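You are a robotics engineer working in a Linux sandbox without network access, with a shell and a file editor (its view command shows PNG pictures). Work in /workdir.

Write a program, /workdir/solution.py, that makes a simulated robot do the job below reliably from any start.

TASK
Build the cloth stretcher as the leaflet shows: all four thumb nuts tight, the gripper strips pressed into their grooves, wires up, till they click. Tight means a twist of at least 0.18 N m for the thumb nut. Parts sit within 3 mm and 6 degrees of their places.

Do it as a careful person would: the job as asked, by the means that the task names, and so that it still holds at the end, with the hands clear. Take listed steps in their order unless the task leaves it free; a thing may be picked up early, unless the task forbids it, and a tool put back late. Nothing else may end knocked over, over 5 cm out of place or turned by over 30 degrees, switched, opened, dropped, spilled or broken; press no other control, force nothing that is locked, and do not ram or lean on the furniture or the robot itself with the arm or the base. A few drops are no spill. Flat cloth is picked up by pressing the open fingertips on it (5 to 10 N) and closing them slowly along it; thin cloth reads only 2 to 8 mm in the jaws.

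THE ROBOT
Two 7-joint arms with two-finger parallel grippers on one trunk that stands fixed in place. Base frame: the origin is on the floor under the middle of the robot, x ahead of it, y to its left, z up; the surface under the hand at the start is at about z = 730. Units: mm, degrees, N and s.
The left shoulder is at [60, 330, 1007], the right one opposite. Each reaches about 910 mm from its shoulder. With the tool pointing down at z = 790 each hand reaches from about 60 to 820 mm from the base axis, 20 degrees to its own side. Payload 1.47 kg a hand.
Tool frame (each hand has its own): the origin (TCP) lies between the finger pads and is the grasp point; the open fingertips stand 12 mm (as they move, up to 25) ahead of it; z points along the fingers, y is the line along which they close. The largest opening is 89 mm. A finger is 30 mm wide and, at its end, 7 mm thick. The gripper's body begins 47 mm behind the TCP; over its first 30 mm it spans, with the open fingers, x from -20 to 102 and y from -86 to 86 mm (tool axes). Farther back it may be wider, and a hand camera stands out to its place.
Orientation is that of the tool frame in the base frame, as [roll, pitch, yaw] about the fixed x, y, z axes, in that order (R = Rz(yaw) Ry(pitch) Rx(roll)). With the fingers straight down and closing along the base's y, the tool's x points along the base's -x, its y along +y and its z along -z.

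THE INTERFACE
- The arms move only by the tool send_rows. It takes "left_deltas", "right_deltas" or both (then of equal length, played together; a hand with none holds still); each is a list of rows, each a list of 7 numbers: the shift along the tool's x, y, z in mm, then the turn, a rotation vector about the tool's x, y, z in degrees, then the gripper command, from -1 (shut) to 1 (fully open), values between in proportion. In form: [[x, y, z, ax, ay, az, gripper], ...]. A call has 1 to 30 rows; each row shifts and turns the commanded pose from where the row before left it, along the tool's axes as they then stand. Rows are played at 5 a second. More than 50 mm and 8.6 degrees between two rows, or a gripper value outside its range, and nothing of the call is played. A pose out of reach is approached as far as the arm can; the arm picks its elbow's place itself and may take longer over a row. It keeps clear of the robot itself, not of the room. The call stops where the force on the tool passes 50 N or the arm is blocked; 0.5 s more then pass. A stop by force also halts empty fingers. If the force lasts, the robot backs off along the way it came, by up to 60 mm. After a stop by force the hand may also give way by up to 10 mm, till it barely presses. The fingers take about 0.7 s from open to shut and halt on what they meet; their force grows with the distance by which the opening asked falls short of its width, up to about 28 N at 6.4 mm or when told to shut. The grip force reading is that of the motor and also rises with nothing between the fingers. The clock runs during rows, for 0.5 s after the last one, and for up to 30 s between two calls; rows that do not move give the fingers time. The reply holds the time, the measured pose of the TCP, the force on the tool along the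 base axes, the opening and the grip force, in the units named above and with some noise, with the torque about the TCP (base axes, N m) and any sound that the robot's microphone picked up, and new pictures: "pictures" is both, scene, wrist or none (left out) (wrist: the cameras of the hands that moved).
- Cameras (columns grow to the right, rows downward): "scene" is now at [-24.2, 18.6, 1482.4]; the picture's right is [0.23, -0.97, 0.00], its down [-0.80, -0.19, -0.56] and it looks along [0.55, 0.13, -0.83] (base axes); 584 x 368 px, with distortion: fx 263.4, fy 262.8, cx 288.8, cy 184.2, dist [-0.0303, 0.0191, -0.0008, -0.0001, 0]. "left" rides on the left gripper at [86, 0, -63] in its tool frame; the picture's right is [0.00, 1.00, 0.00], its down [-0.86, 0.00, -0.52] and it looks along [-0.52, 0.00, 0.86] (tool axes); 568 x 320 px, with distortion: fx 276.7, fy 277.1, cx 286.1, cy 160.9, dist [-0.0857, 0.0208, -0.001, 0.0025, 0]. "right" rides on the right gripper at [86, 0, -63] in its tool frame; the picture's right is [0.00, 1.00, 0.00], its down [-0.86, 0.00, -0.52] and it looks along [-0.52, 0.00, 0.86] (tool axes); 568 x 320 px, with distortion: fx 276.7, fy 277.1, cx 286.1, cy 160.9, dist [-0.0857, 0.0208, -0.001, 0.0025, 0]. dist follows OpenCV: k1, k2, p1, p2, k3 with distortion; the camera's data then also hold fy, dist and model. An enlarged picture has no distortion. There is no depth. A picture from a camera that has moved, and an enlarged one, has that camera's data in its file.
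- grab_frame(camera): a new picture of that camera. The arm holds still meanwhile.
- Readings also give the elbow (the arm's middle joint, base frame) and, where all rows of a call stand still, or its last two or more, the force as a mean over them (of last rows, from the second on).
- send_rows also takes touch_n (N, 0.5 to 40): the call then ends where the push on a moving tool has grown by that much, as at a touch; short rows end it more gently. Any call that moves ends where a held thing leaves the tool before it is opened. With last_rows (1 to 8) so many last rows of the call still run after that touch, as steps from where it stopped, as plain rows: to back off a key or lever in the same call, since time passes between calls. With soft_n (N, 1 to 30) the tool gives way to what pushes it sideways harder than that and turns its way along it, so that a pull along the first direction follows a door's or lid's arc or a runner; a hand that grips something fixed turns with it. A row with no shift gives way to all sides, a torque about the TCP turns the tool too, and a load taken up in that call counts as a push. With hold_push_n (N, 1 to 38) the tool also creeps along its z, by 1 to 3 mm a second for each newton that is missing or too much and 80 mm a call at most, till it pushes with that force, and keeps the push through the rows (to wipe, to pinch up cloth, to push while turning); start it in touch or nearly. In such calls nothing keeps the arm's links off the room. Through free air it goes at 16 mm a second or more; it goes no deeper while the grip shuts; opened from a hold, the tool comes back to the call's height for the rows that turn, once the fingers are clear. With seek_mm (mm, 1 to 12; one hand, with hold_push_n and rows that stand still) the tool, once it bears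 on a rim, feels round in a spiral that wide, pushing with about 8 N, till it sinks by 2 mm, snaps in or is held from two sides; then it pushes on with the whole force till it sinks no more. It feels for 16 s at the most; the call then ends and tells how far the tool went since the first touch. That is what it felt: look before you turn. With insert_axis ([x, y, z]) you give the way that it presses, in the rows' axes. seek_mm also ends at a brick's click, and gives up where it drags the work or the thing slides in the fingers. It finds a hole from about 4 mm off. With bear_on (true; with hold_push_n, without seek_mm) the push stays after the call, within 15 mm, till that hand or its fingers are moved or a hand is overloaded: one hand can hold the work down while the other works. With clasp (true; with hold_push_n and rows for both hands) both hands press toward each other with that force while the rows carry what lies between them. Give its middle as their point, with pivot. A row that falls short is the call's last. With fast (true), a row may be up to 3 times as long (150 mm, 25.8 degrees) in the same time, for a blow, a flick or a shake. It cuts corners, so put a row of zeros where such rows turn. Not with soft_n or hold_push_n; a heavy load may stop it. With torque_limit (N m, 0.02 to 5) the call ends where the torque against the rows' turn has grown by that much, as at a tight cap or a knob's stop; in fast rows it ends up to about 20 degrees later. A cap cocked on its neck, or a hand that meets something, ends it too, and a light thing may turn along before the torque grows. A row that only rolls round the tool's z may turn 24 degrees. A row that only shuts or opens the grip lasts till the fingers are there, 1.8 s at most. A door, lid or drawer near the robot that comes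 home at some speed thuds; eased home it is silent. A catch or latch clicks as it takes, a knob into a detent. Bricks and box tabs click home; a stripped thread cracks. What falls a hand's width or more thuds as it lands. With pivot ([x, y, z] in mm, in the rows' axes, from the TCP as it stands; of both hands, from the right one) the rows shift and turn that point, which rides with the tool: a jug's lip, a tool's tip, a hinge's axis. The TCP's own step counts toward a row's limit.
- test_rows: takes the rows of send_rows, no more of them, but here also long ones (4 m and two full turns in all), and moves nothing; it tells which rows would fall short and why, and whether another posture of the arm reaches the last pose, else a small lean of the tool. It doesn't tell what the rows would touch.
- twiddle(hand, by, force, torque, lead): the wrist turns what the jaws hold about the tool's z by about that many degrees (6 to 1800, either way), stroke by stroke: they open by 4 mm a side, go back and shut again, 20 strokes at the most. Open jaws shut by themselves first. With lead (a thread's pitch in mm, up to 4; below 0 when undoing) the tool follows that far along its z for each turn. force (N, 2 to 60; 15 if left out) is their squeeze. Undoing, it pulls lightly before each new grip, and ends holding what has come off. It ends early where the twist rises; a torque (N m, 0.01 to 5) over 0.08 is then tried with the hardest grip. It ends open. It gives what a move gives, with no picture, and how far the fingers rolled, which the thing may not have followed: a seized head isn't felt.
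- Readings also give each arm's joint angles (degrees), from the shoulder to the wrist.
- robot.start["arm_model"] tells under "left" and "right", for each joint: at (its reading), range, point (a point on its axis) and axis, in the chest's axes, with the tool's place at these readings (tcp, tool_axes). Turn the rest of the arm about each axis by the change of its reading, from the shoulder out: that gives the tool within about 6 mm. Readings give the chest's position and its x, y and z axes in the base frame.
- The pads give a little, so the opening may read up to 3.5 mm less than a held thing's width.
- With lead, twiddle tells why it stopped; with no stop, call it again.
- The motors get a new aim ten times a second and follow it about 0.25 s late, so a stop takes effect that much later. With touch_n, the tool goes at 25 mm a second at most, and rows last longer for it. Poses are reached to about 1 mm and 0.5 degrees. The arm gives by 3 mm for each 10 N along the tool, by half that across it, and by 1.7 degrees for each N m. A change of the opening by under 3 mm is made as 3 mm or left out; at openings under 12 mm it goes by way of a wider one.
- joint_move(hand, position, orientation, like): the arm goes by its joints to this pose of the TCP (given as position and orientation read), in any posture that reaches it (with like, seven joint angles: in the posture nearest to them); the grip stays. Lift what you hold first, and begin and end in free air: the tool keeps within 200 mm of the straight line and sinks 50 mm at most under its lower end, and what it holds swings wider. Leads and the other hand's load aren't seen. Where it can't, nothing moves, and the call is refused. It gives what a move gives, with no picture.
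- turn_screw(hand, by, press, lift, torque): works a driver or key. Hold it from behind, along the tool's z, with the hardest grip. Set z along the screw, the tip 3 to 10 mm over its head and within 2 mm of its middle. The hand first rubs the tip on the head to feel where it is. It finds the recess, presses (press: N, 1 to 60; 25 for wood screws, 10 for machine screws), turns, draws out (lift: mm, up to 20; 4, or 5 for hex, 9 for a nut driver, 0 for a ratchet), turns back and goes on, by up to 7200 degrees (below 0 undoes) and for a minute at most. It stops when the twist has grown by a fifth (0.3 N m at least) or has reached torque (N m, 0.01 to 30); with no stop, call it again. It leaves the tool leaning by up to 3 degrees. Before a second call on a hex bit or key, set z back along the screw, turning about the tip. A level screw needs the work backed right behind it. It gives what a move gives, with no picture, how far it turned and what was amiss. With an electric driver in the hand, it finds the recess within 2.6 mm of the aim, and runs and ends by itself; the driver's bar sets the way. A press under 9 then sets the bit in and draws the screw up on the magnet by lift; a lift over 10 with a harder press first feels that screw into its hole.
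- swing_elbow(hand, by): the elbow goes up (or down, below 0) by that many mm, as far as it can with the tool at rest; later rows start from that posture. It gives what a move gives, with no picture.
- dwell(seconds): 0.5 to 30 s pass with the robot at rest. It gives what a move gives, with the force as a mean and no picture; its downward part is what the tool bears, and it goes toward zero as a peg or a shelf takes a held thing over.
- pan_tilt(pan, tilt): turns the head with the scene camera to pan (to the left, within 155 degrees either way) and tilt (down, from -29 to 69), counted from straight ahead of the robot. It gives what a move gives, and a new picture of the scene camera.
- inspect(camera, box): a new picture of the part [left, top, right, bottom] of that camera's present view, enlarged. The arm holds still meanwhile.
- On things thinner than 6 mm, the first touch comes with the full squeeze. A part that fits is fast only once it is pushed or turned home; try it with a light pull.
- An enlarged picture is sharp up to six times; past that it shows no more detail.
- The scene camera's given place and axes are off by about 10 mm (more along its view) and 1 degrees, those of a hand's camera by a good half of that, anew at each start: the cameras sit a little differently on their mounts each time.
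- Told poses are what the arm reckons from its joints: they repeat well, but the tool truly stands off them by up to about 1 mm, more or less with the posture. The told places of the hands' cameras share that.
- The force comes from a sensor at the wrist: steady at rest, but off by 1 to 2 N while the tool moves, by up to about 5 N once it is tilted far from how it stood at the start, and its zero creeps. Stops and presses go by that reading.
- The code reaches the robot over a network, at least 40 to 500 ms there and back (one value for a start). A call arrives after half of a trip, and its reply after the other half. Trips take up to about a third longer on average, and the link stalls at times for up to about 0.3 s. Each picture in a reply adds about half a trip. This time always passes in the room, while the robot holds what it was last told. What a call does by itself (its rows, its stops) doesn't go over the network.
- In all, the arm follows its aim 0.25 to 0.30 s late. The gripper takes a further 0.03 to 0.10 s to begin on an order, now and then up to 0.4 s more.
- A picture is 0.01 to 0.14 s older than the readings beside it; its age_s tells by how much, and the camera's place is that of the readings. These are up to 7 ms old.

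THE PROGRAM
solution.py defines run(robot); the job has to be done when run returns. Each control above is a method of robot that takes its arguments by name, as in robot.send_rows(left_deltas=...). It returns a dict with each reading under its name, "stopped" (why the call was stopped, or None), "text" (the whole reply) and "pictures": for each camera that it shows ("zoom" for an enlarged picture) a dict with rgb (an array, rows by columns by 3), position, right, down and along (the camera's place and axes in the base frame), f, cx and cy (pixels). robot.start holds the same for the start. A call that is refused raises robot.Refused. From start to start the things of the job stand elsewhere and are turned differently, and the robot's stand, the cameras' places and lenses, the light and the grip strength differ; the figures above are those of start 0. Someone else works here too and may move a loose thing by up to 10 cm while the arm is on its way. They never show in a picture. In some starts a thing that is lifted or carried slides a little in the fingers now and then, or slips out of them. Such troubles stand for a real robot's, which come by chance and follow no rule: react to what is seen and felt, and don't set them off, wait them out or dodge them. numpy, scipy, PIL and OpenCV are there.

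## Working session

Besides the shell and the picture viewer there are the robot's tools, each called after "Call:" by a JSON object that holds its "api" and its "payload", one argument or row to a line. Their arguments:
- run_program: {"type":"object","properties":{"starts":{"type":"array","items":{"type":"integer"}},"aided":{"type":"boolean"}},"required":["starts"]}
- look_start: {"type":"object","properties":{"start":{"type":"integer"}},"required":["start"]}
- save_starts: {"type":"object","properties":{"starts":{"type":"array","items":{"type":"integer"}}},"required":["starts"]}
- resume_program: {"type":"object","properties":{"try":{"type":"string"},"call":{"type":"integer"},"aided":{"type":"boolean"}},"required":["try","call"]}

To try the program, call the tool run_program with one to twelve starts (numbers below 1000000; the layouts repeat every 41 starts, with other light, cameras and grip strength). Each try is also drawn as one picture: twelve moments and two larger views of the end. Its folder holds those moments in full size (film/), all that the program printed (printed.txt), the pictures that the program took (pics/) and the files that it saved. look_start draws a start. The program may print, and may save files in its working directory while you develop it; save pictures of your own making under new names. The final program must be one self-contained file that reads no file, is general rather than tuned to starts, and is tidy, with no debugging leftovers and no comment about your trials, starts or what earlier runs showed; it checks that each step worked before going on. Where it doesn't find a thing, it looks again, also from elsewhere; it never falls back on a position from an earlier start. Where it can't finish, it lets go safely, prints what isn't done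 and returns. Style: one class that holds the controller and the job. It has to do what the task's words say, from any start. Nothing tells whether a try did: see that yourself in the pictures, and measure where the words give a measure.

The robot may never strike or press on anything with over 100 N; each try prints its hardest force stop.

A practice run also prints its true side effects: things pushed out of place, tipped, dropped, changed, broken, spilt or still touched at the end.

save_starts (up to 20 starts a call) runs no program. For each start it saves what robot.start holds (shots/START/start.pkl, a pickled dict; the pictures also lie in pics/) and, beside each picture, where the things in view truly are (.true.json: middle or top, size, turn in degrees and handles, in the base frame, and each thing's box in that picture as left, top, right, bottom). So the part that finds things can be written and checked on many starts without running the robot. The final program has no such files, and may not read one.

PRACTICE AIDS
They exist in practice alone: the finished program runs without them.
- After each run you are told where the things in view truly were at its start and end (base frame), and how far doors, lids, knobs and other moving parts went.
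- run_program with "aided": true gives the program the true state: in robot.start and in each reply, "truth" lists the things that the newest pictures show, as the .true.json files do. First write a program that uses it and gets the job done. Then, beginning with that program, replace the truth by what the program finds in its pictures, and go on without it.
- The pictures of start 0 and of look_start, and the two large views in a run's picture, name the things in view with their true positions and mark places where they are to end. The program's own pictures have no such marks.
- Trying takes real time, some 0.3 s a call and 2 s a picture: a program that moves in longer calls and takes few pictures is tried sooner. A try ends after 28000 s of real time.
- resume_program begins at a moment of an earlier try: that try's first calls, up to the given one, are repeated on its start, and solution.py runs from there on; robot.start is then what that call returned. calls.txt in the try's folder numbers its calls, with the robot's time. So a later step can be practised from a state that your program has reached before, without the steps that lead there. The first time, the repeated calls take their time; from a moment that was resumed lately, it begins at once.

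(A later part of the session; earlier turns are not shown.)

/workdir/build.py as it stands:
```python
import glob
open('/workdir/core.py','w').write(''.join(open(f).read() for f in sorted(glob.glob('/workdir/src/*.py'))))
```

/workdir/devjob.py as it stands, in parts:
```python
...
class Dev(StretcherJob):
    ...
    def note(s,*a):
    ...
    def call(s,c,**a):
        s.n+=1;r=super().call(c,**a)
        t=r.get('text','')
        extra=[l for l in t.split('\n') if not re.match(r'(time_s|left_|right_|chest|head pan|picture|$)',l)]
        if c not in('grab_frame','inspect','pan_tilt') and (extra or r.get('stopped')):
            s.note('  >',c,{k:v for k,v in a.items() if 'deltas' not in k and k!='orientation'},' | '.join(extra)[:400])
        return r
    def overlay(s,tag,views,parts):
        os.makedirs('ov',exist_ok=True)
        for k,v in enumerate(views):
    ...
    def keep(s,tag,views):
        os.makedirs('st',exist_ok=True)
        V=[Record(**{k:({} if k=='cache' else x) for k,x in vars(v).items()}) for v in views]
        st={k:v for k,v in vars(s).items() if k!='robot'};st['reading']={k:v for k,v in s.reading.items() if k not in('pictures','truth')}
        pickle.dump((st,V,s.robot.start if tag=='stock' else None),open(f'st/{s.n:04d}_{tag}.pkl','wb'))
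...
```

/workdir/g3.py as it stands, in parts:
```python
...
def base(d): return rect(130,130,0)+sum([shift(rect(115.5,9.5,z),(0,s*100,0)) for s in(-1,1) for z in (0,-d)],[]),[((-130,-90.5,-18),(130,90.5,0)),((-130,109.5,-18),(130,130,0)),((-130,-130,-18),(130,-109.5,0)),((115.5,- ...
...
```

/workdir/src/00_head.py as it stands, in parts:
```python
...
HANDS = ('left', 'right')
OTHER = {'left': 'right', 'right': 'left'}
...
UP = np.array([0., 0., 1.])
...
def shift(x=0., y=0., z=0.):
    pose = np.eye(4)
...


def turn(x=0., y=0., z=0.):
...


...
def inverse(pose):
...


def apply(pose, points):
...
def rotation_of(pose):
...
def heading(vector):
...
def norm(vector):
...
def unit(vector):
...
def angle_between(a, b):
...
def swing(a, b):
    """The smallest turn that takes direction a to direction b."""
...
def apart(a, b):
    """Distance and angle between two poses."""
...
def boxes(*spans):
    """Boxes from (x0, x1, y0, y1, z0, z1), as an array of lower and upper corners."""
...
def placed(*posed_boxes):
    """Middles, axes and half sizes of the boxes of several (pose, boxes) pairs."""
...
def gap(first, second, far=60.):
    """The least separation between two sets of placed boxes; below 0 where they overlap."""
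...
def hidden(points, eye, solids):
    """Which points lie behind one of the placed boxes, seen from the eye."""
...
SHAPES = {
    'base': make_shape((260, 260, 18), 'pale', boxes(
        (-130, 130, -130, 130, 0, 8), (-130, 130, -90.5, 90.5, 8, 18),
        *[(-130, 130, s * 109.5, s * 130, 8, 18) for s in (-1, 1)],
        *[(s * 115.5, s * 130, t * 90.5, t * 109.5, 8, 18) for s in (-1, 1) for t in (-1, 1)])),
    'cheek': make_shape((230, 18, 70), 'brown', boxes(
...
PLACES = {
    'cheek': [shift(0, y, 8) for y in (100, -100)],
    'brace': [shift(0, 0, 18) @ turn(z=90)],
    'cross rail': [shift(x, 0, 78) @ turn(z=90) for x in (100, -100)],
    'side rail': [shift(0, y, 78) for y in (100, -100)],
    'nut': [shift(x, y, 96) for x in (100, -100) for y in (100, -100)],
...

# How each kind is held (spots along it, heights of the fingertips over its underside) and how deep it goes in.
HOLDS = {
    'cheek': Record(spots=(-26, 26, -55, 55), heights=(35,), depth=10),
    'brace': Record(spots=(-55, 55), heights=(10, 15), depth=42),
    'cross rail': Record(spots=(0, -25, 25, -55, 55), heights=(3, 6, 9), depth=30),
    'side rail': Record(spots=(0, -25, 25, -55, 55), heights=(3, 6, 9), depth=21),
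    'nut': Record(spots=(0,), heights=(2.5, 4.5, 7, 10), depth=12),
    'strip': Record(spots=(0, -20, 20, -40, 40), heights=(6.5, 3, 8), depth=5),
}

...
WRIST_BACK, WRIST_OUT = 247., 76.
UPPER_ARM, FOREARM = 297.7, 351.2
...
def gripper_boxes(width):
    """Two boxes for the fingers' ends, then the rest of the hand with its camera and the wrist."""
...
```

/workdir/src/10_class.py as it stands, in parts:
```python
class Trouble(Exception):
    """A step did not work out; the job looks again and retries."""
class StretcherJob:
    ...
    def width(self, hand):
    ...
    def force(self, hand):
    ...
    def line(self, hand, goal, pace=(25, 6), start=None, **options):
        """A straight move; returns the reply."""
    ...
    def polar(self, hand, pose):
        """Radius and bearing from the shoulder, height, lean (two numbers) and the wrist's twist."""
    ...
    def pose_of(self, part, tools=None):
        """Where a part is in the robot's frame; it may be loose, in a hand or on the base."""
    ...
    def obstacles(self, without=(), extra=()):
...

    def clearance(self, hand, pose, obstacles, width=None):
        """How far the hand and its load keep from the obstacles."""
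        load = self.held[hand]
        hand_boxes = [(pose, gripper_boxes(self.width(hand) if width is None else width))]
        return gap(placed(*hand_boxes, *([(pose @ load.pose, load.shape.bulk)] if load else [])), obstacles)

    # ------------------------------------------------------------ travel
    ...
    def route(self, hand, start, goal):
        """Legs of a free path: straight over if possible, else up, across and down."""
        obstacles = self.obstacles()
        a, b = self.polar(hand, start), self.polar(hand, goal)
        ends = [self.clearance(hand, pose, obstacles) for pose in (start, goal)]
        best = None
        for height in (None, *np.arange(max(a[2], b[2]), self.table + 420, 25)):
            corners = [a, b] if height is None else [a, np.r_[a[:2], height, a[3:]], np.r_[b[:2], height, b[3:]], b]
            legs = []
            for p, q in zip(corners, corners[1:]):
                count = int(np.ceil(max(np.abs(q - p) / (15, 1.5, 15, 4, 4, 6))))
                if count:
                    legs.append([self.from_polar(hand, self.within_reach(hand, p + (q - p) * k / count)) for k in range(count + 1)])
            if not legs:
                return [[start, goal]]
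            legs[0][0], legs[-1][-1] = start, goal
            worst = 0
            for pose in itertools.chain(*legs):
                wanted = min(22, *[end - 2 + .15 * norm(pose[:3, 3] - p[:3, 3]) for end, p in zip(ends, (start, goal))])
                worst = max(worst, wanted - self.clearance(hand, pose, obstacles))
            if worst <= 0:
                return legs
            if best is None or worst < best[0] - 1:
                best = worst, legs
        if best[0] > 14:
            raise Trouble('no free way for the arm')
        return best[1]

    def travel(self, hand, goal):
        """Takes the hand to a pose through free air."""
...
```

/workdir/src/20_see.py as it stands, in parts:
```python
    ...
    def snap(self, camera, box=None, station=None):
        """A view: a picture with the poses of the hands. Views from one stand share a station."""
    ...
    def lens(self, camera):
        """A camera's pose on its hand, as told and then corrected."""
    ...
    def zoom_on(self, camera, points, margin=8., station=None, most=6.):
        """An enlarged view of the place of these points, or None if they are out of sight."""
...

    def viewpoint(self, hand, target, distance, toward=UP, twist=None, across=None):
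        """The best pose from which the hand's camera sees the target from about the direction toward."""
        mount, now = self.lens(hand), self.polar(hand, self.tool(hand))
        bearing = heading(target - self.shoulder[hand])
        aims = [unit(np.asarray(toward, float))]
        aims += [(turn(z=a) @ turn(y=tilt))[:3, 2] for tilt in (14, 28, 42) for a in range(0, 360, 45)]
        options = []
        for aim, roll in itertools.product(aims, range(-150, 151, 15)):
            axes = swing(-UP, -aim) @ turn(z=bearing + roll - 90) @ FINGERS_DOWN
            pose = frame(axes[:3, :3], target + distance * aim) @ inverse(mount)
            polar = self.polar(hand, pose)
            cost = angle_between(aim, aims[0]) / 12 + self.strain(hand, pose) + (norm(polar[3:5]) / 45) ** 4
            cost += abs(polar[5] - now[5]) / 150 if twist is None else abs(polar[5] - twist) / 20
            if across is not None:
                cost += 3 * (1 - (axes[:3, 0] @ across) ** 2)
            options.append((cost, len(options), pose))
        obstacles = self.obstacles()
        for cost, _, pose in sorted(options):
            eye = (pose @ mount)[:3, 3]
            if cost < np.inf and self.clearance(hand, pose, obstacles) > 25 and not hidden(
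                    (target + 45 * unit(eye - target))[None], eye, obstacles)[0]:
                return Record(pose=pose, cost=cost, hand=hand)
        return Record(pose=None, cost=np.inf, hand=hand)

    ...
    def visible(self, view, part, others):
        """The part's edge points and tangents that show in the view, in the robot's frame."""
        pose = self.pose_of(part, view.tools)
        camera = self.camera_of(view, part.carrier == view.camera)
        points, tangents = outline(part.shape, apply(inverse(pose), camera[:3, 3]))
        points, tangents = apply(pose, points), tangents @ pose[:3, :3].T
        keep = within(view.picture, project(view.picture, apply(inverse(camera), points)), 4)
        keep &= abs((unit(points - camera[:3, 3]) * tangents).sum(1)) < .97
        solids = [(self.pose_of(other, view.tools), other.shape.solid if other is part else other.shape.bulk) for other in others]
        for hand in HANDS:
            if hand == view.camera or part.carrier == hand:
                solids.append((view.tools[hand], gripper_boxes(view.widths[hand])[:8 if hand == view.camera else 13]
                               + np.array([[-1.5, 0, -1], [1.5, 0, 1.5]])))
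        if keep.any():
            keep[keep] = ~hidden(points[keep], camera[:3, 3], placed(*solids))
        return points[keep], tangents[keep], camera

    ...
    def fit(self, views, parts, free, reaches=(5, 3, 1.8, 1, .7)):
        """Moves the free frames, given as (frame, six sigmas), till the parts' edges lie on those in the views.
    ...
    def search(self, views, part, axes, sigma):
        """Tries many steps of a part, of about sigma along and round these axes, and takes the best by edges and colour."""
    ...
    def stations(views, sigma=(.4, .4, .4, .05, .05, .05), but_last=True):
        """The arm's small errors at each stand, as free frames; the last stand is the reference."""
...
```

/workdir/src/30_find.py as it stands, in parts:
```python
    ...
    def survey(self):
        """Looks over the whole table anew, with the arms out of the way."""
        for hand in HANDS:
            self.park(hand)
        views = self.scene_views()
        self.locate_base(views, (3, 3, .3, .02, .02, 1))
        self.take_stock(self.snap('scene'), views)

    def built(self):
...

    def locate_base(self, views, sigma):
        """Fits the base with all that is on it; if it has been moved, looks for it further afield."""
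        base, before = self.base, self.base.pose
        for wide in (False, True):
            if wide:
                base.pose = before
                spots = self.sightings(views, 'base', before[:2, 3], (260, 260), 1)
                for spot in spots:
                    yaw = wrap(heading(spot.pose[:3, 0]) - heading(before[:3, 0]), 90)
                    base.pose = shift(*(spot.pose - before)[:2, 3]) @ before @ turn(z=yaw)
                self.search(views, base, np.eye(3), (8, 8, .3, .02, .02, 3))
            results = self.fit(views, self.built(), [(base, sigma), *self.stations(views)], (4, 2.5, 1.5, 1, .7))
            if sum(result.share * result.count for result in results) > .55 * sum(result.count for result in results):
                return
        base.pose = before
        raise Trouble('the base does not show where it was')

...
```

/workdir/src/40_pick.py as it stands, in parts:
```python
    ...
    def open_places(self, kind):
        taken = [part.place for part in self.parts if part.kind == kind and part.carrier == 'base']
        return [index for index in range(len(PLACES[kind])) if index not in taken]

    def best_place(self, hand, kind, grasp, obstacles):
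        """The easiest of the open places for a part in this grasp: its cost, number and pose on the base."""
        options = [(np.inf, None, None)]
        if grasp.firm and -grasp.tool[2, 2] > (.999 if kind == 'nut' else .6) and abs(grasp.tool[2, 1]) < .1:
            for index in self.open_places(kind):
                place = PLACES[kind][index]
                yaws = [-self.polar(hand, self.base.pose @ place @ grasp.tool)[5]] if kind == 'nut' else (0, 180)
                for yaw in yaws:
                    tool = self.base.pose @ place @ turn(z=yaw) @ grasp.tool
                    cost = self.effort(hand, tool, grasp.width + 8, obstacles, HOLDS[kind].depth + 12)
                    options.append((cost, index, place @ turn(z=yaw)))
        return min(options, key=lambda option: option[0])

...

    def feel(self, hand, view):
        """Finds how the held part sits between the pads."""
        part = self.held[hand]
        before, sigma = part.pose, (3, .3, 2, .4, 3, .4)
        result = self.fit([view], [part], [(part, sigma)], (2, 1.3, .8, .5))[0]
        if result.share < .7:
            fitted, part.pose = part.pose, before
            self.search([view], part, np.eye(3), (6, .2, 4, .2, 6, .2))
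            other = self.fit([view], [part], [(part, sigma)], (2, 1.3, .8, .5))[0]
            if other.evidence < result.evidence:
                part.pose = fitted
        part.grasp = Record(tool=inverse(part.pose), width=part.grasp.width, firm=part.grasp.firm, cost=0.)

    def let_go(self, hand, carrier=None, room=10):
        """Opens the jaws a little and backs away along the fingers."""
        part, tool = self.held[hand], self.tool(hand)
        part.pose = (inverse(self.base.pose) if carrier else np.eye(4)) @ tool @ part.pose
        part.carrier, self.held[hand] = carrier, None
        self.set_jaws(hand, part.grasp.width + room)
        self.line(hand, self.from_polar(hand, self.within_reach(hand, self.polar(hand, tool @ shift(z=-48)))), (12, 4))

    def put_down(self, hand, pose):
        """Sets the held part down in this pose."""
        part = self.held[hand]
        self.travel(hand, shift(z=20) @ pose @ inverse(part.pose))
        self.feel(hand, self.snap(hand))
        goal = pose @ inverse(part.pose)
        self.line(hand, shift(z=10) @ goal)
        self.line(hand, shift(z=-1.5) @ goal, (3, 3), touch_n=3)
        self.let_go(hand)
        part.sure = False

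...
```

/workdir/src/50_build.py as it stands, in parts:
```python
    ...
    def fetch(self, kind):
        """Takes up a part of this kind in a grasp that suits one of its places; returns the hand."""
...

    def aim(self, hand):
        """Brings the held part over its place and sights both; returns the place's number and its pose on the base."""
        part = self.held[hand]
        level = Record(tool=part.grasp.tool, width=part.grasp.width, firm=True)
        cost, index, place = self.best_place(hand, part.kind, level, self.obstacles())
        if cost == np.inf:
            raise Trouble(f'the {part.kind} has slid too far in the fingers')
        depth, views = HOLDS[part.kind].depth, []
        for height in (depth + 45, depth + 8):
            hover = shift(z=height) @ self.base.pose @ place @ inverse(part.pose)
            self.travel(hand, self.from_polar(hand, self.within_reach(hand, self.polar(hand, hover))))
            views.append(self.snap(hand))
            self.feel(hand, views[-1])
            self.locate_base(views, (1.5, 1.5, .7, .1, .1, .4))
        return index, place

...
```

```bash
cd /workdir && sed -i "s/re.match(r'(time_s|left_|right_|chest|head pan|picture|\$)',l)/re.match(r'(time_s|left_|right_|chest|head pan|picture|left joints|right joints|\$)',l)/" devjob.py && grep -n "re.match" devjob.py; grep -v " > " runs/009_start1/log.txt | cut -c1-200 | sed -n '37,75p'; echo; grep -v " > " runs/009_start4/log.txt | cut -c1-200 | head -60
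```

```text
22:        extra=[l for l in t.split('\n') if not re.match(r'(time_s|left_|right_|chest|head pan|picture|$)',l)]
109 t157 feel {share=0.91 count=22} moved [ 0.03 0.06 -0.01 0.08 -0.02 -0.03]
118 t171 identify {kind=brace pose=[304.49  17.33 737.77  -0.     0.01  89.8 ] tint=0.88} {share=0.92 count=324} tilt 0.00
118 t171 take brace {hand=right grasp={tool=[-55.    -0.    39.89 180.     0.     0.  ] cost=1.89} opening=30.00 cost=2.84}
125 t181 feel {share=0.66 count=31} moved [-1.02 0.24 -1.86 0.2 -0.5 -0.01]
125 t181 taken w 16.00
127 t184 feel {share=0.77 count=31} moved [ 0. -0. -0.01 -0. -0.01 0.01]
127 t184 base [463.35 -60.67 737.56   0.07  -0.04  -0.18] moved [ 0.44  0.05  0.   -0.01 -0.01 -0.  ] 1.00/88 0.00/0 0.85/202
129 t186 feel {share=0.93 count=31} moved [ 0. 0.01 -0.06 0.01 0.04 0.02]
129 t186 base [463.44 -60.93 737.47   0.07  -0.07  -0.21] moved [ 0.1  -0.25 -0.1   0.   -0.03 -0.03] 1.00/174 0.00/0 0.86/348
131 t191 insert 0 0 4.25 [-1.2 -0.1 -0.4] (-0.06 0.00 0.20)
134 t194 insert 0.00 0.70 5.12 [-0.3 -0.2 -0.6] (-0.09 -0.01 0.05)
137 t198 insert -0.00 -0.70 4.44 [-1.1 -0.6 0. ] (-0.09 0.02 0.13)
140 t202 insert 0.70 0.00 4.25 [-1. -2.6 -0.8] (-0.28 0.00 0.05)
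143 t205 insert -0.70 0.00 4.65 [-0.1 -0.6 -1.5] (-0.12 -0.01 0.02)
146 t209 insert 0.49 0.49 3.94 [-0.7 -0.2 -0.1] (-0.08 0.04 0.04)
149 t212 insert -0.49 -0.49 3.84 [-0.9 0.1 0.7] (-0.13 0.01 0.00)
152 t216 insert -0.49 0.49 3.94 [-0.7 -0.1 -0.3] (-0.05 0.02 0.01)
155 t219 insert 0.49 -0.49 3.75 [-0.6 -0.7 -0.5] (-0.11 -0.01 0.06)
158 t222 insert 0.00 1.40 3.55 [ 0. -0.4 0. ] (0.02 0.01 -0.01)
161 t226 insert -0.00 -1.40 3.85 [-1. -0.2 0. ] (-0.01 0.03 0.02)
164 t230 insert 1.40 0.00 3.65 [-3.9 -2.3 1.3] (-0.16 0.08 0.02)
167 t233 insert -1.40 0.00 4.13 [-0.4 -0.1 -0.8] (-0.14 0.05 0.15)
170 t237 insert 0.99 0.99 3.45 [-0.3 -1. -0.3] (0.14 0.01 0.07)
173 t240 insert -0.99 -0.99 3.64 [-0.1 0.1 -0.2] (-0.07 0.03 -0.04)
176 t244 insert -0.99 0.99 3.94 [ 0.2 0.9 -0.2] (-0.08 0.05 0.00)
179 t248 insert 0.99 -0.99 6.26 [-1.3 -0.9 -0.1] (0.03 0.06 0.05)
182 t251 insert 0.00 2.10 3.25 [ 0.7 -0.2 0.2] (-0.08 0.05 0.05)
185 t255 insert -0.00 -2.10 3.35 [-0.2 0.1 -0.5] (0.00 0.09 0.09)
188 t258 insert 2.10 0.00 5.14 [-2.1 -1.2 -2.2] (-0.11 0.10 0.04)
191 t262 insert -2.10 0.00 7.82 [-0.4 -0.6 -1.4] (-0.09 0.07 0.08)
194 t266 insert 1.48 1.48 3.55 [ 1. -0.7 0. ] (-0.07 0.01 0.06)
197 t269 insert -1.48 -1.48 3.45 [-0.6 -0.3 -0.3] (0.02 0.09 0.06)
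200 t273 insert -1.48 1.48 3.75 [ 0. 2.3 -1.6] (0.01 0.08 0.00)
203 t277 insert 1.48 -1.48 3.66 [-2.8 -0.2 -0.1] (0.03 0.09 0.02)
204 t278 Traceback (most recent call last): File "solution.py", line 11, in run for _ in PLACES[kind]: j.add(kind) ~~~~~^^^^^^ File "/workdir/devjob.py", line 62, in add s.keep('add',[]);s.note('ADD',

39 t50 stock 8.34 ch[ 554 -138]0.96 ch[ 554 -192]0.95 si[448 369]0.98 si[512 379]0.95 br[554 212]0.98 cr[674 370]0.98 cr[598 370]0.98 st[ 642 -248]0.99 st[ 466 -248]0.98 st[ 643 -298]0.97 st[ 805 -384
39 t50 cal [562.81  40.28 739.04   0.     0.     0.25] [552.68  40.95 730.96   0.     0.01   0.12] [-3.63 -0.31  8.13  0.13  0.21  0.09] [-0.7   0.82 -1.55  0.2  -0.07  0.26] [ 0.64 -1.88 -0.76  0.81 
39 t50 ADD cheek cpu 13.00 real 39.47
44 t72 identify {kind=cheek pose=[ 552.81 -138.01  739.24   -0.      0.      0.26] tint=0.88} {share=0.73 count=557} tilt 0.01
44 t72 take cheek {hand=right grasp={tool=[ 26.    0.   59.9 180.   -0.    0. ] cost=0.33} opening=32.00 cost=1.10}
53 t88 feel {share=0.92 count=70} moved [-0.37 0.08 0.22 0.25 -0.21 0.2 ]
53 t88 taken w 17.90
55 t90 feel {share=0.95 count=70} moved [-0.05 -0. 0.22 0.05 0.07 -0.02]
55 t90 base [563.06  40.53 738.97  -0.    -0.01   0.22] moved [ 0.25  0.25 -0.07 -0.   -0.01 -0.03] 1.00/129
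57 t92 feel {share=0.90 count=70} moved [-0.03 -0. 0.14 0.04 -0.07 -0.05]
57 t92 base [562.86  40.4  738.79  -0.    -0.01   0.27] moved [-0.2  -0.13 -0.17 -0.   -0.01  0.05] 1.00/222
59 t96 insert 0 0 8.59 [ 0.2 -0.1 -1.9] (0.06 -0.03 -0.03)
62 t100 insert 0.00 0.70 9.08 [ 0.1 -0.2 -2. ] (0.02 -0.03 0.00)
65 t104 insert -0.00 -0.70 8.79 [ 0.1 0. -1.9] (0.03 -0.03 -0.03)
68 t108 insert 0.70 0.00 9.38 [ 0.1 0. -1.9] (0.00 -0.02 -0.01)
71 t112 insert -0.70 0.00 8.44 [ 0. 0.3 -1.9] (0.03 -0.02 -0.04)
74 t117 insert 0.49 0.49 7.99 [-0.2 -0.5 -1.8] (0.01 -0.04 0.00)
77 t121 insert -0.49 -0.49 7.63 [ 0.2 0. -2. ] (0.04 -0.03 -0.03)
80 t125 insert -0.49 0.49 7.19 [ 0.3 -0.4 -1.4] (0.03 -0.10 -0.02)
83 t129 insert 0.49 -0.49 6.65 [-0.1 0.4 -1.8] (0.05 -0.03 -0.06)
86 t133 insert 0.00 1.40 5.84 [-0.2 -0.2 -2.7] (0.06 -0.10 -0.27)
89 t137 insert -0.00 -1.40 5.80 [ 0.8 0.9 -2.4] (0.09 -0.06 0.23)
92 t141 insert 1.40 0.00 6.24 [ 0.1 1.2 -2.4] (0.10 -0.06 0.01)
95 t146 insert -1.40 0.00 0.97 [ 0.5 0.1 -2.3] (0.02 -0.08 -0.03)
98 t149 base [562.66  40.02 738.72   0.03  -0.03   0.32] moved [-0.21 -0.38 -0.07  0.03 -0.02  0.05] 1.00/137 0.95/112
98 t149 confirm {share=0.95 count=112} (0.11 0.07)
98 t149 ADD cheek cpu 14.67 real 104.55
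103 t161 identify {kind=cheek pose=[ 552.9  -191.75  738.87    0.     -0.     -0.15] tint=0.93} {share=0.60 count=557} tilt 0.00
103 t161 take cheek {hand=right grasp={tool=[-26.    0.   59.9 180.    0.   -0. ] cost=0.33} opening=32.00 cost=0.35}
111 t176 feel {share=0.82 count=57} moved [ 0.25 0.12 -0.32 0.24 -0.99 0.06]
111 t176 taken w 17.90
113 t180 feel {share=0.98 count=58} moved [-1.18 0.06 0.35 0.1 -0.67 0.04]
113 t180 base [563.7   40.32 738.31   0.05  -0.03   0.44] moved [ 1.04  0.29 -0.41  0.02 -0.    0.12] 0.99/68 0.96/27
115 t182 feel {share=0.98 count=58} moved [-0.39 0.02 0.15 0.03 -0.18 -0.03]
115 t182 base [563.46  40.06 738.3    0.06  -0.01   0.45] moved [-0.24 -0.26 -0.01  0.01  0.02  0.01] 0.99/119 1.00/40
117 t186 insert 0 0 11.95 [ 0. -0.1 -2. ] (0.01 0.06 -0.01)
120 t191 insert 0.00 0.70 6.95 [-0.1 0.1 -1.6] (-0.03 0.03 0.00)
123 t195 insert -0.00 -0.70 6.45 [ 0.2 1.5 -2.5] (0.06 0.03 -0.12)
126 t199 insert 0.70 0.00 5.49 [-0.3 0.4 -0.1] (0.04 -0.02 -0.23)
129 t204 insert -0.70 0.00 5.76 [-0.3 -0.6 -2. ] (-0.05 0.08 -0.09)
132 t208 insert 0.49 0.49 5.29 [ 0. -1.5 -1.4] (-0.04 0.04 0.00)
135 t212 insert -0.49 -0.49 5.24 [-0.7 -1. 0.1] (-0.06 -0.17 -0.13)
138 t216 insert -0.49 0.49 5.39 [-0.2 0. -1.6] (-0.02 0.01 -0.01)
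141 t221 insert 0.49 -0.49 5.39 [0. 0. 0.5] (0.00 0.23 0.01)
144 t226 insert 0.00 1.40 5.65 [ 0.4 -0.2 -1.9] (-0.07 0.03 -0.09)
147 t230 insert -0.00 -1.40 5.34 [-0.2 0. -1.5] (-0.01 -0.03 -0.01)
150 t234 insert 1.40 0.00 5.14 [-0.2 2.5 -0.4] (0.12 -0.01 0.01)
153 t238 insert -1.40 0.00 5.40 [-0.4 -0.5 -0.9] (-0.03 -0.01 0.08)
156 t243 insert 0.99 0.99 5.45 [-0.3 -2.7 -2.2] (-0.12 0.01 0.01)
159 t248 insert -0.99 -0.99 4.81 [ 0.2 -1.1 -2.1] (-0.03 0.08 -0.14)
162 t252 insert -0.99 0.99 5.36 [ 0. 0.1 -1.6] (0.01 0.03 0.00)
165 t256 insert 0.99 -0.99 5.10 [ 0.3 0.9 -1.6] (0.09 -0.02 0.01)
168 t260 insert 0.00 2.10 5.56 [-0.2 -1. -2. ] (-0.05 -0.03 0.09)
171 t264 insert -0.00 -2.10 5.25 [ 0.1 1.1 -2. ] (0.09 -0.03 -0.03)
174 t268 insert 2.10 0.00 5.31 [ 0.1 1.4 -1.7] (0.10 -0.05 -0.02)
177 t273 insert -2.10 0.00 4.91 [-0.4 -1.1 -1.9] (-0.03 0.04 0.06)
180 t277 insert 1.48 1.48 5.90 [-0.2 -2.7 -2.1] (-0.17 -0.04 0.00)
183 t282 insert -1.48 -1.48 7.81 [-0.3 2.7 -2.4] (0.17 0.04 -0.04)
186 t287 insert -1.48 1.48 5.76 [ 0.7 -2.1 -2. ] (-0.09 0.02 0.05)
189 t292 insert 1.48 -1.48 5.50 [-0.3 0.4 -1.4] (0.01 0.01 0.03)
```

```bash
cd /workdir && python - <<'E'
import re
def sub(f,a,b,c=1):
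    s=open(f).read(); assert s.count(a)>=1,(f,a); open(f,'w').write(s.replace(a,b) if c==0 else s.replace(a,b,c))
sub('devjob.py',"picture|$)","picture|left joints|right joints|$)")
# arm model
sub('src/10_class.py','''    def clearance(self, hand, pose, obstacles, width=None):
        """How far the hand and its load keep from the obstacles."""
        load = self.held[hand]
        hand_boxes = [(pose, gripper_boxes(self.width(hand) if width is None else width))]
        return gap(placed(*hand_boxes, *([(pose @ load.pose, load.shape.bulk)] if load else [])), obstacles)
''','''    def arm(self, hand, pose=None, room=0.):
        """The hand, its load and the forearm as (pose, boxes) pairs, with room around them."""
        pose, load = self.tool(hand) if pose is None else pose, self.held[hand]
        wrist = pose[:3, 3] - WRIST_BACK * pose[:3, 2]
        out = wrist - self.shoulder[hand]
        elbow = wrist - .54 * out + unit(np.cross(np.cross(out, UP), out)) * np.sqrt(max(FOREARM ** 2 - (.54 * norm(out)) ** 2, 0))
        limbs = [(pose, gripper_boxes(self.width(hand))), (shift(*wrist) @ swing(UP, elbow - wrist), boxes((-45, 45, -45, 45, 0, FOREARM)))]
        limbs += [(pose @ load.pose, load.shape.bulk)] if load else []
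        return [(where, spans + [[-room], [room]]) for where, spans in limbs]

    def clearance(self, hand, pose, obstacles):
        """How far the arm and its load keep from the obstacles."""
        return gap(placed(*self.arm(hand, pose)), obstacles)
''')
sub('src/10_class.py','''        obstacles = self.obstacles()
        a, b = self.polar''','''        obstacles = self.obstacles(extra=self.arm(OTHER[hand], room=10))
        a, b = self.polar''')
sub('src/20_see.py','''    def viewpoint(self, hand, target, distance, toward=UP, twist=None, across=None):
        """The best pose from which the hand's camera sees the target from about the direction toward."""
        mount, now = self.lens(hand), self.polar(hand, self.tool(hand))
        bearing = heading(target - self.shoulder[hand])
        aims = [unit(np.asarray(toward, float))]
        aims += [(turn(z=a) @ turn(y=tilt))[:3, 2] for tilt in (14, 28, 42) for a in range(0, 360, 45)]
        options = []
        for aim, roll in itertools.product(aims, range(-150, 151, 15)):''','''    def viewpoint(self, hand, target, distance, toward=UP, twist=None, across=None, aims=None, beside=()):
        """The best pose from which the hand's camera sees the target from about the direction toward, or from one of the aims."""
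        mount, now = self.lens(hand), self.polar(hand, self.tool(hand))
        bearing = heading(target - self.shoulder[hand])
        if aims is None:
            aims = [unit(toward)] + [(turn(z=a) @ turn(y=tilt))[:3, 2] for tilt in (14, 28, 42) for a in range(0, 360, 45)]
            aims = [(aim, angle_between(aim, toward) / 12) for aim in aims]
        options = []
        for (aim, cost), roll in itertools.product(aims, range(-150, 151, 15)):''')
sub('src/20_see.py',"            cost = angle_between(aim, aims[0]) / 12 + self.strain","            cost += self.strain")
sub('src/20_see.py','''        obstacles = self.obstacles()
        for cost, _, pose in sorted(options):
            eye = (pose @ mount)[:3, 3]
            if cost < np.inf and self.clearance(hand, pose, obstacles) > 25 and not hidden(
                    (target + 45 * unit(eye - target))[None], eye, obstacles)[0]:''','''        obstacles, room = self.obstacles(), self.obstacles(extra=beside)
        for cost, _, pose in sorted(options):
            eye = (pose @ mount)[:3, 3]
            if cost < np.inf and self.clearance(hand, pose, room) > 25 and not hidden(
                    (target + 45 * unit(eye - target))[None], eye, obstacles)[0]:''')
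sub('src/20_see.py','''        for hand in HANDS:
            if hand == view.camera or part.carrier == hand:
                solids.append((view.tools[hand], gripper_boxes(view.widths[hand])[:8 if hand == view.camera else 13]
                               + np.array([[-1.5, 0, -1], [1.5, 0, 1.5]])))
''','''        solids += [(view.tools[hand], gripper_boxes(view.widths[hand])[:8 if hand == view.camera else 13] + [[-1.5, 0, -1], [1.5, 0, 1.5]])
                   for hand in HANDS]
''')
sub('src/00_head.py','''    'cheek': Record(spots=(-26, 26, -55, 55), heights=(35,), depth=10),
    'brace': Record(spots=(-55, 55), heights=(10, 15), depth=42),
    'cross rail': Record(spots=(0, -25, 25, -55, 55), heights=(3, 6, 9), depth=30),
    'side rail': Record(spots=(0, -25, 25, -55, 55), heights=(3, 6, 9), depth=21),
    'nut': Record(spots=(0,), heights=(2.5, 4.5, 7, 10), depth=12),
    'strip': Record(spots=(0, -20, 20, -40, 40), heights=(6.5, 3, 8), depth=5),
''','''    'cheek': Record(spots=(-26, 26, -55, 55), heights=(35,), depth=10, seats=('base',)),
    'brace': Record(spots=(-55, 55), heights=(10, 15), depth=60, seats=('cheek',)),
    'cross rail': Record(spots=(0, -25, 25, -55, 55), heights=(3, 6, 9), depth=30, seats=('cheek',)),
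    'side rail': Record(spots=(0, -25, 25, -55, 55), heights=(3, 6, 9), depth=21, seats=('cheek',)),
    'nut': Record(spots=(0,), heights=(2.5, 4.5, 7, 10), depth=12, seats=('cheek',)),
    'strip': Record(spots=(0, -20, 20, -40, 40), heights=(6.5, 3, 8), depth=5, seats=('cross rail', 'side rail')),
''')
sub('src/00_head.py',"depth=60, seats","depth=42, seats")
sub('src/00_head.py',"and how deep it goes in.","how deep it goes in and what takes it.")
sub('src/00_head.py',"over its underside) how","over its underside), how")
sub('src/40_pick.py'," - .0\n","\n")
s=open('src/50_build.py').read()
s=s[:s.index('    def aim(self, hand):')]+'''    def watch(self, hand, part, place):
        """Brings the free hand to where its camera sees this place from the side."""
        watcher, goal = OTHER[hand], self.base.pose @ place
        marks = apply(goal, [(x * part.shape.size[0] / 2, 0, HOLDS[part.kind].depth + 4) for x in (-1.05, -.8, .8, 1.05)])
        target, solids = marks.mean(0), self.obstacles(extra=self.arm(hand)[:2])
        aims = []
        for bearing, tilt in itertools.product(range(0, 360, 20), (62, 52, 42)):
            aim = (turn(z=bearing) @ turn(y=tilt))[:3, 2]
            lengthwise = 0 if part.kind == 'nut' else (unit(aim[:2]) @ goal[:2, 0]) ** 2
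            aims.append((aim, 3 * lengthwise + (62 - tilt) / 20 + 4 * hidden(marks, target + 280 * aim, solids).mean()))
        self.grip[watcher] = 1.
        self.travel(watcher, self.viewpoint(watcher, target, 280, aims=aims, beside=self.arm(hand, room=30)).pose)

    def side_views(self, hand, part, place):
        """Enlarged views from the free hand of a part and its place, end by end."""
        half, station = part.shape.size[0] / 2, Record(pose=np.eye(4), kind='error')
        spans = [(-half, half)] if half < 100 else [(-half, 0), (0, half)]
        poses = self.pose_of(part), self.base.pose @ place
        marks = [[apply(pose, (x, 0, z)) for pose in poses for x in span for z in (0, part.shape.size[2])] for span in spans]
        return [view for points in marks if (view := self.zoom_on(OTHER[hand], points, 22, station))]

    def sight(self, hand, part, place):
        """Finds the part, the base and the parts that take it, from both hands' cameras at once."""
        own, aside = self.snap(hand), self.side_views(hand, part, place)
        if not aside:
            raise Trouble(f'the place of the {part.kind} is out of sight')
        for view in aside:
            view.tools[hand] = own.tools[hand]
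        views, seats = [own, *aside], [other for other in self.built() if other.kind in HOLDS[part.kind].seats and other.carrier]
        for seat in seats:
            seat.pose = seat.place
        frames = [(self.base, (1.5, 1.5, .7, .1, .1, .4)), (aside[0].station, (1, 1, 1, .15, .15, .15))]
        self.locate_base(views, frames)
        frames += [(seat, (.4, .4, .1, .05, .05, .15)) for seat in seats]
        parts = [part] + [other for other in self.built() if other is not part]
        loose = (3, .4, 2, .4, 2, .4) if part.carrier == hand else (1, 1, 1, 1, 1, 1)
        result = self.fit(views, parts, [(part, loose), *frames], (2.5, 1.6, 1, .7, .5))[0]
        if result.share < .7:
            self.search(views, part, self.pose_of(part, own.tools)[:3, :3] if part.carrier != hand else own.tools[hand][:3, :3], (6, .3, 4, .3, 4, .3))
            result = self.fit(views, parts, [(part, loose), *frames], (2.5, 1.6, 1, .7, .5))[0]
        return result

    def seat(self, kind, place):
        """Where a part has to go, given how the parts that take it truly sit."""
        seats = [part for part in self.built() if part.kind in HOLDS[kind].seats and part.carrier]
        ends = apply(place, [(s * min(100, SHAPES[kind].size[0] / 2), 0, 0) for s in (-1, 1)])
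        moved = ends.copy()
        for k, end in enumerate(ends if seats else ()):
            seat = min(seats, key=lambda seat: abs(apply(inverse(seat.place), end)[1]))
            moved[k] = apply(seat.pose @ inverse(seat.place), end)
        yaw = heading(moved[1] - moved[0]) - heading(ends[1] - ends[0])
        return self.base.pose @ shift(*(moved - ends).mean(0)) @ place @ turn(z=yaw)

    def aim(self, hand, place):
        """Lines the held part up just over its place, by sight."""
        part = self.held[hand]
        over = shift(z=HOLDS[part.kind].depth + 5)
        for _ in range(4):
            if self.sight(hand, part, place).share < .5:
                raise Trouble(f'the {part.kind} does not show well in the fingers')
            goal = over @ self.seat(part.kind, place) @ inverse(part.pose)
            distance, angle = apart(self.tool(hand), goal)
            self.line(hand, goal, (6, 2))
            if distance < 12 and angle < 1.5:
                return

    def insert(self, hand, place):
        """Lowers the held part into its place; where it meets a rim, lifts it and aims anew."""
        part = self.held[hand]
        depth = HOLDS[part.kind].depth
        for x, y in ((0, 0), (0, 0), (.6, 0), (-.6, 0), (0, .6), (0, -.6)):
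            self.aim(hand, place)
            goal = self.seat(part.kind, place) @ shift(x, y)
            tool = goal @ inverse(part.pose)
            self.line(hand, shift(z=depth + 2) @ tool, (3, 2))
            self.line(hand, shift(z=-2) @ tool, (1.5, 2), touch_n=4)
            height = (self.tool(hand) @ part.pose - goal)[2, 3]
            self.note('insert', x, y, height, self.force(hand), self.reading[hand + '_torque'])
            if height < 1.5:
                return
            self.line(hand, shift(z=depth + 10) @ tool, (6, 3))
        raise Trouble(f'the {part.kind} does not go into its place')

    def add(self, kind):
        hand = self.fetch(kind)
        part = self.held[hand]
        cost, place = self.best_place(hand, kind, part.grasp, self.obstacles())
        if cost == np.inf:
            raise Trouble(f'the {kind} has slid too far in the fingers')
        self.travel(hand, shift(z=HOLDS[kind].depth + 12) @ self.base.pose @ place @ inverse(part.pose))
        self.watch(hand, part, place)
        self.insert(hand, place)
        self.let_go(hand, 'base')
        part.place = place
        self.confirm(hand, part, place)

    def confirm(self, hand, part, place):
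        part.pose = place
        result = self.sight(hand, part, place)
        self.note('confirm', result, inverse(place) @ part.pose)
'''
open('src/50_build.py','w').write(s)
sub('src/40_pick.py','''        taken = [part.place for part in self.parts if part.kind == kind and part.carrier == 'base']
        return [index for index in range(len(PLACES[kind])) if index not in taken]
''','''        taken = [part.place for part in self.parts if part.kind == kind and part.carrier == 'base']
        return [place for place in PLACES[kind] if all(apart(place, other)[0] > 1 for other in taken)]
''')
sub('src/40_pick.py','''its cost, number and pose on the base."""
        options = [(np.inf, None, None)]''','''its cost and the part's pose on the base."""
        options = [(np.inf, None)]''')
sub('src/40_pick.py','''            for index in self.open_places(kind):
                place = PLACES[kind][index]
''','''            for place in self.open_places(kind):
''')
sub('src/40_pick.py',"(cost, index, place @ turn(z=yaw))","(cost, place @ turn(z=yaw))")
sub('src/40_pick.py',"(.999 if kind == 'nut' else .6)","(.98 if kind == 'nut' else .6)")
sub('src/30_find.py',"def locate_base(self, views, sigma):","def locate_base(self, views, frames):")
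sub('src/30_find.py',"[(base, sigma), *self.stations(views)], (4, 2.5, 1.5, 1, .7))","frames, (4, 2.5, 1.5, 1))")
sub('src/30_find.py',"self.locate_base(views, (3, 3, .3, .02, .02, 1))","self.locate_base(views, [(self.base, (3, 3, .3, .02, .02, 1))])")
# feel: keep the known pose unless another fits clearly better
s=open('src/40_pick.py').read()
a=s.index('    def feel(');b=s.index('    def let_go(')
s=s[:a]+'''    def feel(self, hand, view):
        """Checks how the held part sits between the pads, and follows it if it has slid."""
        part = self.held[hand]
        result = self.fit([view], [part], [(part, (.5, .3, .4, .3, .3, .3))], (1.5, 1, .7))[0]
        if result.share < .6:
            before = part.pose
            self.search([view], part, view.tools[hand][:3, :3], (6, .2, 4, .2, 6, .2))
            if self.fit([view], [part], [(part, (2, .3, 2, .3, 2, .3))], (1.5, 1, .7))[0].share < result.share + .2:
                part.pose = before
        part.grasp = Record(tool=inverse(part.pose), width=part.grasp.width, firm=part.grasp.firm, cost=0.)

'''+s[b:]
open('src/40_pick.py','w').write(s)
E
grep -n "basis" src/20_see.py
```

```text
136:        basis = np.kron(np.eye(2), axes) * sigma
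149:                across = np.float32(track.jacobian @ basis / track.pitch) @ np.float32(steps.T) + (profile.shape[1] - 1) / 2
153:        part.pose = nudged(part.pose, basis @ best[0])
```

```bash
cd /workdir && python - <<'E'
def sub(f,a,b):
    s=open(f).read(); assert s.count(a)==1,(f,a,s.count(a)); open(f,'w').write(s.replace(a,b))
sub('src/40_pick.py',"view.tools[hand][:3, :3], (6, .2","np.eye(3), (6, .2")
sub('src/50_build.py',"self.pose_of(part, own.tools)[:3, :3] if part.carrier != hand else own.tools[hand][:3, :3], (6, .3, 4, .3, 4, .3))","np.eye(3), 2 * np.array(loose))")
sub('src/50_build.py',"        self.locate_base(views, frames)\n","        self.locate_base(views, frames, without=part)\n")
sub('src/30_find.py',"def locate_base(self, views, frames):","def locate_base(self, views, frames, without=None):")
sub('src/30_find.py',"results = self.fit(views, self.built(), frames,","results = self.fit(views, [part for part in self.built() if part is not without], frames,")
s=open('devjob.py').read()
a=s.index('    def locate_base(');b=s.index('    def put_down(')
s=s[:a]+'''    def locate_base(s,views,frames,without=None):
        b=s.base.pose;s.keep('base',views);s.lastviews=views
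        try: super().locate_base(views,frames,without)
        except Trouble:
            s.overlay('basefail',views,s.built());raise
    def sight(s,hand,part,place):
        b,p=s.base.pose,part.pose;r=super().sight(hand,part,place);V=s.lastviews;del s.lastviews
        s.note('sight',r,'part',np.r_[(part.pose-p)[:3,3],rotation_of(part.pose@inverse(p))],'base',inverse(b)@s.base.pose,'stn',V[1].station.pose,'seat',inverse(s.base.pose@place)@s.seat(part.kind,place),*[f'{r.share:.2f}' for r in s.fit(V,s.built(),[],(.7,))])
        s.overlay('sight',V,s.built()+[p for p in s.held.values() if p]);return r
'''+s[b:]
s=s.replace("if k!='robot'}","if k not in('robot','lastviews')}")
open('devjob.py','w').write(s)
E
python build.py && python -c "import devjob" && cat > lg.sh <<'E'
#!/bin/bash
# lg.sh run pattern
for d in runs/$1_start*; do echo "== $d"; grep -E "$2" $d/log.txt | cut -c1-${3:-200}; done
E
chmod +x lg.sh
```

```text
(no output)
```

Call:
{"api": "run_program", "payload": {
  "starts": [1,4,0,8]
}}

```text
start 1: the program ran to its end; ended at 247 s after 186 calls; force stops 0; side effects: gf brace is still touched; picture: runs/010_start1/film.png
truly, at the start (base frame, mm): side cheek middle [452.0, -238.0, 788.0], turned 0.0 degrees; side cheek middle [452.0, -292.0, 788.0], turned 0.0 degrees; brace middle [431.0, 111.0, 756.0], turned -4.0 degrees; cross rail middle [620.0, 286.0, 747.0], turned -117.0 degrees; cross rail middle [497.0, 268.0, 747.0], turned -90.0 degrees; side rail middle [422.0, 268.0, 747.0], turned -90.0 degrees; side rail middle [347.0, 268.0, 747.0], turned -90.0 degrees; thumb nut middle [279.0, -164.0, 745.0], turned 41.0 degrees; thumb nut middle [285.0, -413.0, 745.0], turned -169.0 degrees; thumb nut middle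 [285.0, -272.0, 745.0], turned 180.0 degrees; thumb nut middle [260.0, -331.0, 737.0], turned 75.0 degrees; gripper strip middle [457.0, -353.0, 746.0], turned -2.0 degrees; gripper strip middle [521.0, -391.0, 746.0], turned 2.0 degrees; gripper strip middle [641.0, -540.0, 738.0], turned -139.0 degrees; gripper strip middle [353.0, -551.0, 743.0], turned -75.0 degrees; stretcher base middle [462.0, -60.0, 747.0], turned -90.0 degrees
truly, at the end (base frame, mm): side cheek middle [462.0, 40.0, 796.0], turned 0.0 degrees; side cheek middle [461.0, -160.0, 796.0], turned 0.0 degrees; brace middle [462.0, -62.0, 827.0], turned -90.0 degrees; cross rail middle [620.0, 286.0, 747.0], turned -117.0 degrees; cross rail middle [497.0, 268.0, 747.0], turned -90.0 degrees; side rail middle [422.0, 268.0, 747.0], turned -90.0 degrees; side rail middle [347.0, 268.0, 747.0], turned -90.0 degrees; thumb nut middle [279.0, -164.0, 745.0], turned 41.0 degrees; thumb nut middle [285.0, -413.0, 745.0], turned -169.0 degrees; thumb nut middle [285.0, -272.0, 745.0], turned 180.0 degrees; thumb nut middle [260.0, -331.0, 737.0], turned 75.0 degrees; gripper strip middle [457.0, -353.0, 746.0], turned -2.0 degrees; gripper strip middle [521.0, -391.0, 746.0], turned 2.0 degrees; gripper strip middle [641.0, -540.0, 738.0], turned -139.0 degrees; gripper strip middle [353.0, -551.0, 743.0], turned -75.0 degrees; stretcher base middle [462.0, -60.0, 747.0], turned -90.0 degrees
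FAIL the brace does not go into its place

start 4: the program ran to its end; ended at 285 s after 166 calls; force stops 0; side effects: gf rail2 is still touched; picture: runs/010_start4/film.png
truly, at the start (base frame, mm): side cheek middle [552.0, -138.0, 788.0], turned 0.0 degrees; side cheek middle [552.0, -192.0, 788.0], turned 0.0 degrees; brace middle [552.0, 211.0, 756.0], turned 0.0 degrees; cross rail middle [672.0, 368.0, 747.0], turned -90.0 degrees; cross rail middle [597.0, 368.0, 747.0], turned -90.0 degrees; side rail middle [511.0, 377.0, 747.0], turned 86.0 degrees; side rail middle [447.0, 368.0, 747.0], turned -90.0 degrees; thumb nut middle [408.0, -171.0, 745.0], turned 106.0 degrees; thumb nut middle [586.0, -338.0, 745.0], turned -66.0 degrees; thumb nut middle [764.0, -250.0, 737.0], turned 111.0 degrees; thumb nut middle [403.0, -364.0, 745.0], turned 1.0 degrees; gripper strip middle [640.0, -248.0, 746.0], turned 0.0 degrees; gripper strip middle [640.0, -298.0, 746.0], turned 0.0 degrees; gripper strip middle [464.0, -248.0, 746.0], turned 0.0 degrees; gripper strip middle [809.0, -387.0, 738.0], turned 136.0 degrees; stretcher base middle [562.0, 40.0, 747.0], turned -90.0 degrees
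truly, at the end (base frame, mm): side cheek middle [562.0, -60.0, 796.0], turned 0.0 degrees; side cheek middle [562.0, 140.0, 796.0], turned 0.0 degrees; brace middle [562.0, 41.0, 775.0], turned 90.0 degrees; cross rail middle [672.0, 368.0, 747.0], turned -90.0 degrees; cross rail middle [464.0, 41.0, 862.0], turned 91.0 degrees; side rail middle [511.0, 377.0, 747.0], turned 86.0 degrees; side rail middle [447.0, 368.0, 747.0], turned -90.0 degrees; thumb nut middle [408.0, -171.0, 745.0], turned 106.0 degrees; thumb nut middle [586.0, -338.0, 745.0], turned -66.0 degrees; thumb nut middle [764.0, -250.0, 737.0], turned 111.0 degrees; thumb nut middle [403.0, -364.0, 745.0], turned 1.0 degrees; gripper strip middle [640.0, -248.0, 746.0], turned 0.0 degrees; gripper strip middle [640.0, -298.0, 746.0], turned 0.0 degrees; gripper strip middle [464.0, -248.0, 746.0], turned 0.0 degrees; gripper strip middle [809.0, -387.0, 738.0], turned 136.0 degrees; stretcher base middle [562.0, 40.0, 747.0], turned -90.0 degrees
FAIL no free way for the arm

start 0: the program ran to its end; ended at 280 s after 208 calls; force stops 0; side effects: gf rail1 is still touched; picture: runs/010_start0/film.png
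truly, at the start (base frame, mm): side cheek middle [552.0, -38.0, 788.0], turned 0.0 degrees; side cheek middle [552.0, -92.0, 788.0], turned 0.0 degrees; brace middle [552.0, 311.0, 756.0], turned 0.0 degrees; cross rail middle [672.0, 468.0, 747.0], turned -90.0 degrees; cross rail middle [597.0, 468.0, 747.0], turned -90.0 degrees; side rail middle [522.0, 468.0, 747.0], turned -90.0 degrees; side rail middle [408.0, 487.0, 747.0], turned 84.0 degrees; thumb nut middle [667.0, -357.0, 737.0], turned 74.0 degrees; thumb nut middle [451.0, -151.0, 745.0], turned 92.0 degrees; thumb nut middle [762.0, -256.0, 737.0], turned -173.0 degrees; thumb nut middle [704.0, -299.0, 745.0], turned -172.0 degrees; gripper strip middle [640.0, -148.0, 746.0], turned 0.0 degrees; gripper strip middle [640.0, -198.0, 746.0], turned 0.0 degrees; gripper strip middle [401.0, -320.0, 745.0], turned -113.0 degrees; gripper strip middle [408.0, -152.0, 746.0], turned -93.0 degrees; stretcher base middle [562.0, 140.0, 747.0], turned -90.0 degrees
truly, at the end (base frame, mm): side cheek middle [562.0, 240.0, 796.0], turned 0.0 degrees; side cheek middle [562.0, 40.0, 796.0], turned 0.0 degrees; brace middle [562.0, 140.0, 775.0], turned 90.0 degrees; cross rail middle [463.0, 139.0, 869.0], turned 90.0 degrees; cross rail middle [663.0, 140.0, 825.0], turned -90.0 degrees; side rail middle [522.0, 468.0, 747.0], turned -90.0 degrees; side rail middle [408.0, 487.0, 747.0], turned 84.0 degrees; thumb nut middle [667.0, -357.0, 737.0], turned 74.0 degrees; thumb nut middle [451.0, -151.0, 745.0], turned 92.0 degrees; thumb nut middle [762.0, -256.0, 737.0], turned -173.0 degrees; thumb nut middle [704.0, -299.0, 745.0], turned -172.0 degrees; gripper strip middle [640.0, -148.0, 746.0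], turned 0.0 degrees; gripper strip middle [640.0, -198.0, 746.0], turned 0.0 degrees; gripper strip middle [401.0, -320.0, 745.0], turned -113.0 degrees; gripper strip middle [408.0, -152.0, 746.0], turned -93.0 degrees; stretcher base middle [562.0, 140.0, 747.0], turned -90.0 degrees
FAIL no free way for the arm

start 8: the program ran to its end; ended at 78 s after 50 calls; force stops 0; side effects: gf cheek1 is still touched; picture: runs/010_start8/film.png
truly, at the start (base frame, mm): side cheek middle [402.0, -188.0, 788.0], turned 0.0 degrees; side cheek middle [402.0, -242.0, 788.0], turned 0.0 degrees; brace middle [402.0, 161.0, 756.0], turned 0.0 degrees; cross rail middle [598.0, 287.0, 746.0], turned 6.0 degrees; cross rail middle [447.0, 318.0, 747.0], turned -90.0 degrees; side rail middle [372.0, 318.0, 747.0], turned -90.0 degrees; side rail middle [297.0, 318.0, 747.0], turned -90.0 degrees; thumb nut middle [503.0, -467.0, 741.0], turned -167.0 degrees; thumb nut middle [335.0, -376.0, 745.0], turned -118.0 degrees; thumb nut middle [706.0, -322.0, 737.0], turned 2.0 degrees; thumb nut middle [616.0, -306.0, 737.0], turned -135.0 degrees; gripper strip middle [490.0, -298.0, 746.0], turned 0.0 degrees; gripper strip middle [455.0, -345.0, 746.0], turned 168.0 degrees; gripper strip middle [210.0, -221.0, 738.0], turned 88.0 degrees; gripper strip middle [390.0, -482.0, 743.0], turned 157.0 degrees; stretcher base middle [412.0, -10.0, 747.0], turned -90.0 degrees
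truly, at the end (base frame, mm): side cheek middle [412.0, 90.0, 818.0], turned 0.0 degrees; side cheek middle [402.0, -242.0, 788.0], turned 0.0 degrees; brace middle [402.0, 161.0, 756.0], turned 0.0 degrees; cross rail middle [598.0, 287.0, 746.0], turned 6.0 degrees; cross rail middle [447.0, 318.0, 747.0], turned -90.0 degrees; side rail middle [372.0, 318.0, 747.0], turned -90.0 degrees; side rail middle [297.0, 318.0, 747.0], turned -90.0 degrees; thumb nut middle [503.0, -467.0, 741.0], turned -167.0 degrees; thumb nut middle [335.0, -376.0, 745.0], turned -118.0 degrees; thumb nut middle [706.0, -322.0, 737.0], turned 2.0 degrees; thumb nut middle [616.0, -306.0, 737.0], turned -135.0 degrees; gripper strip middle [490.0, -298.0, 746.0], turned 0.0 degrees; gripper strip middle [455.0, -345.0, 746.0], turned 168.0 degrees; gripper strip middle [210.0, -221.0, 738.0], turned 88.0 degrees; gripper strip middle [390.0, -482.0, 743.0], turned 157.0 degrees; stretcher base middle [412.0, -10.0, 747.0], turned -90.0 degrees
FAIL no free way for the arm
```

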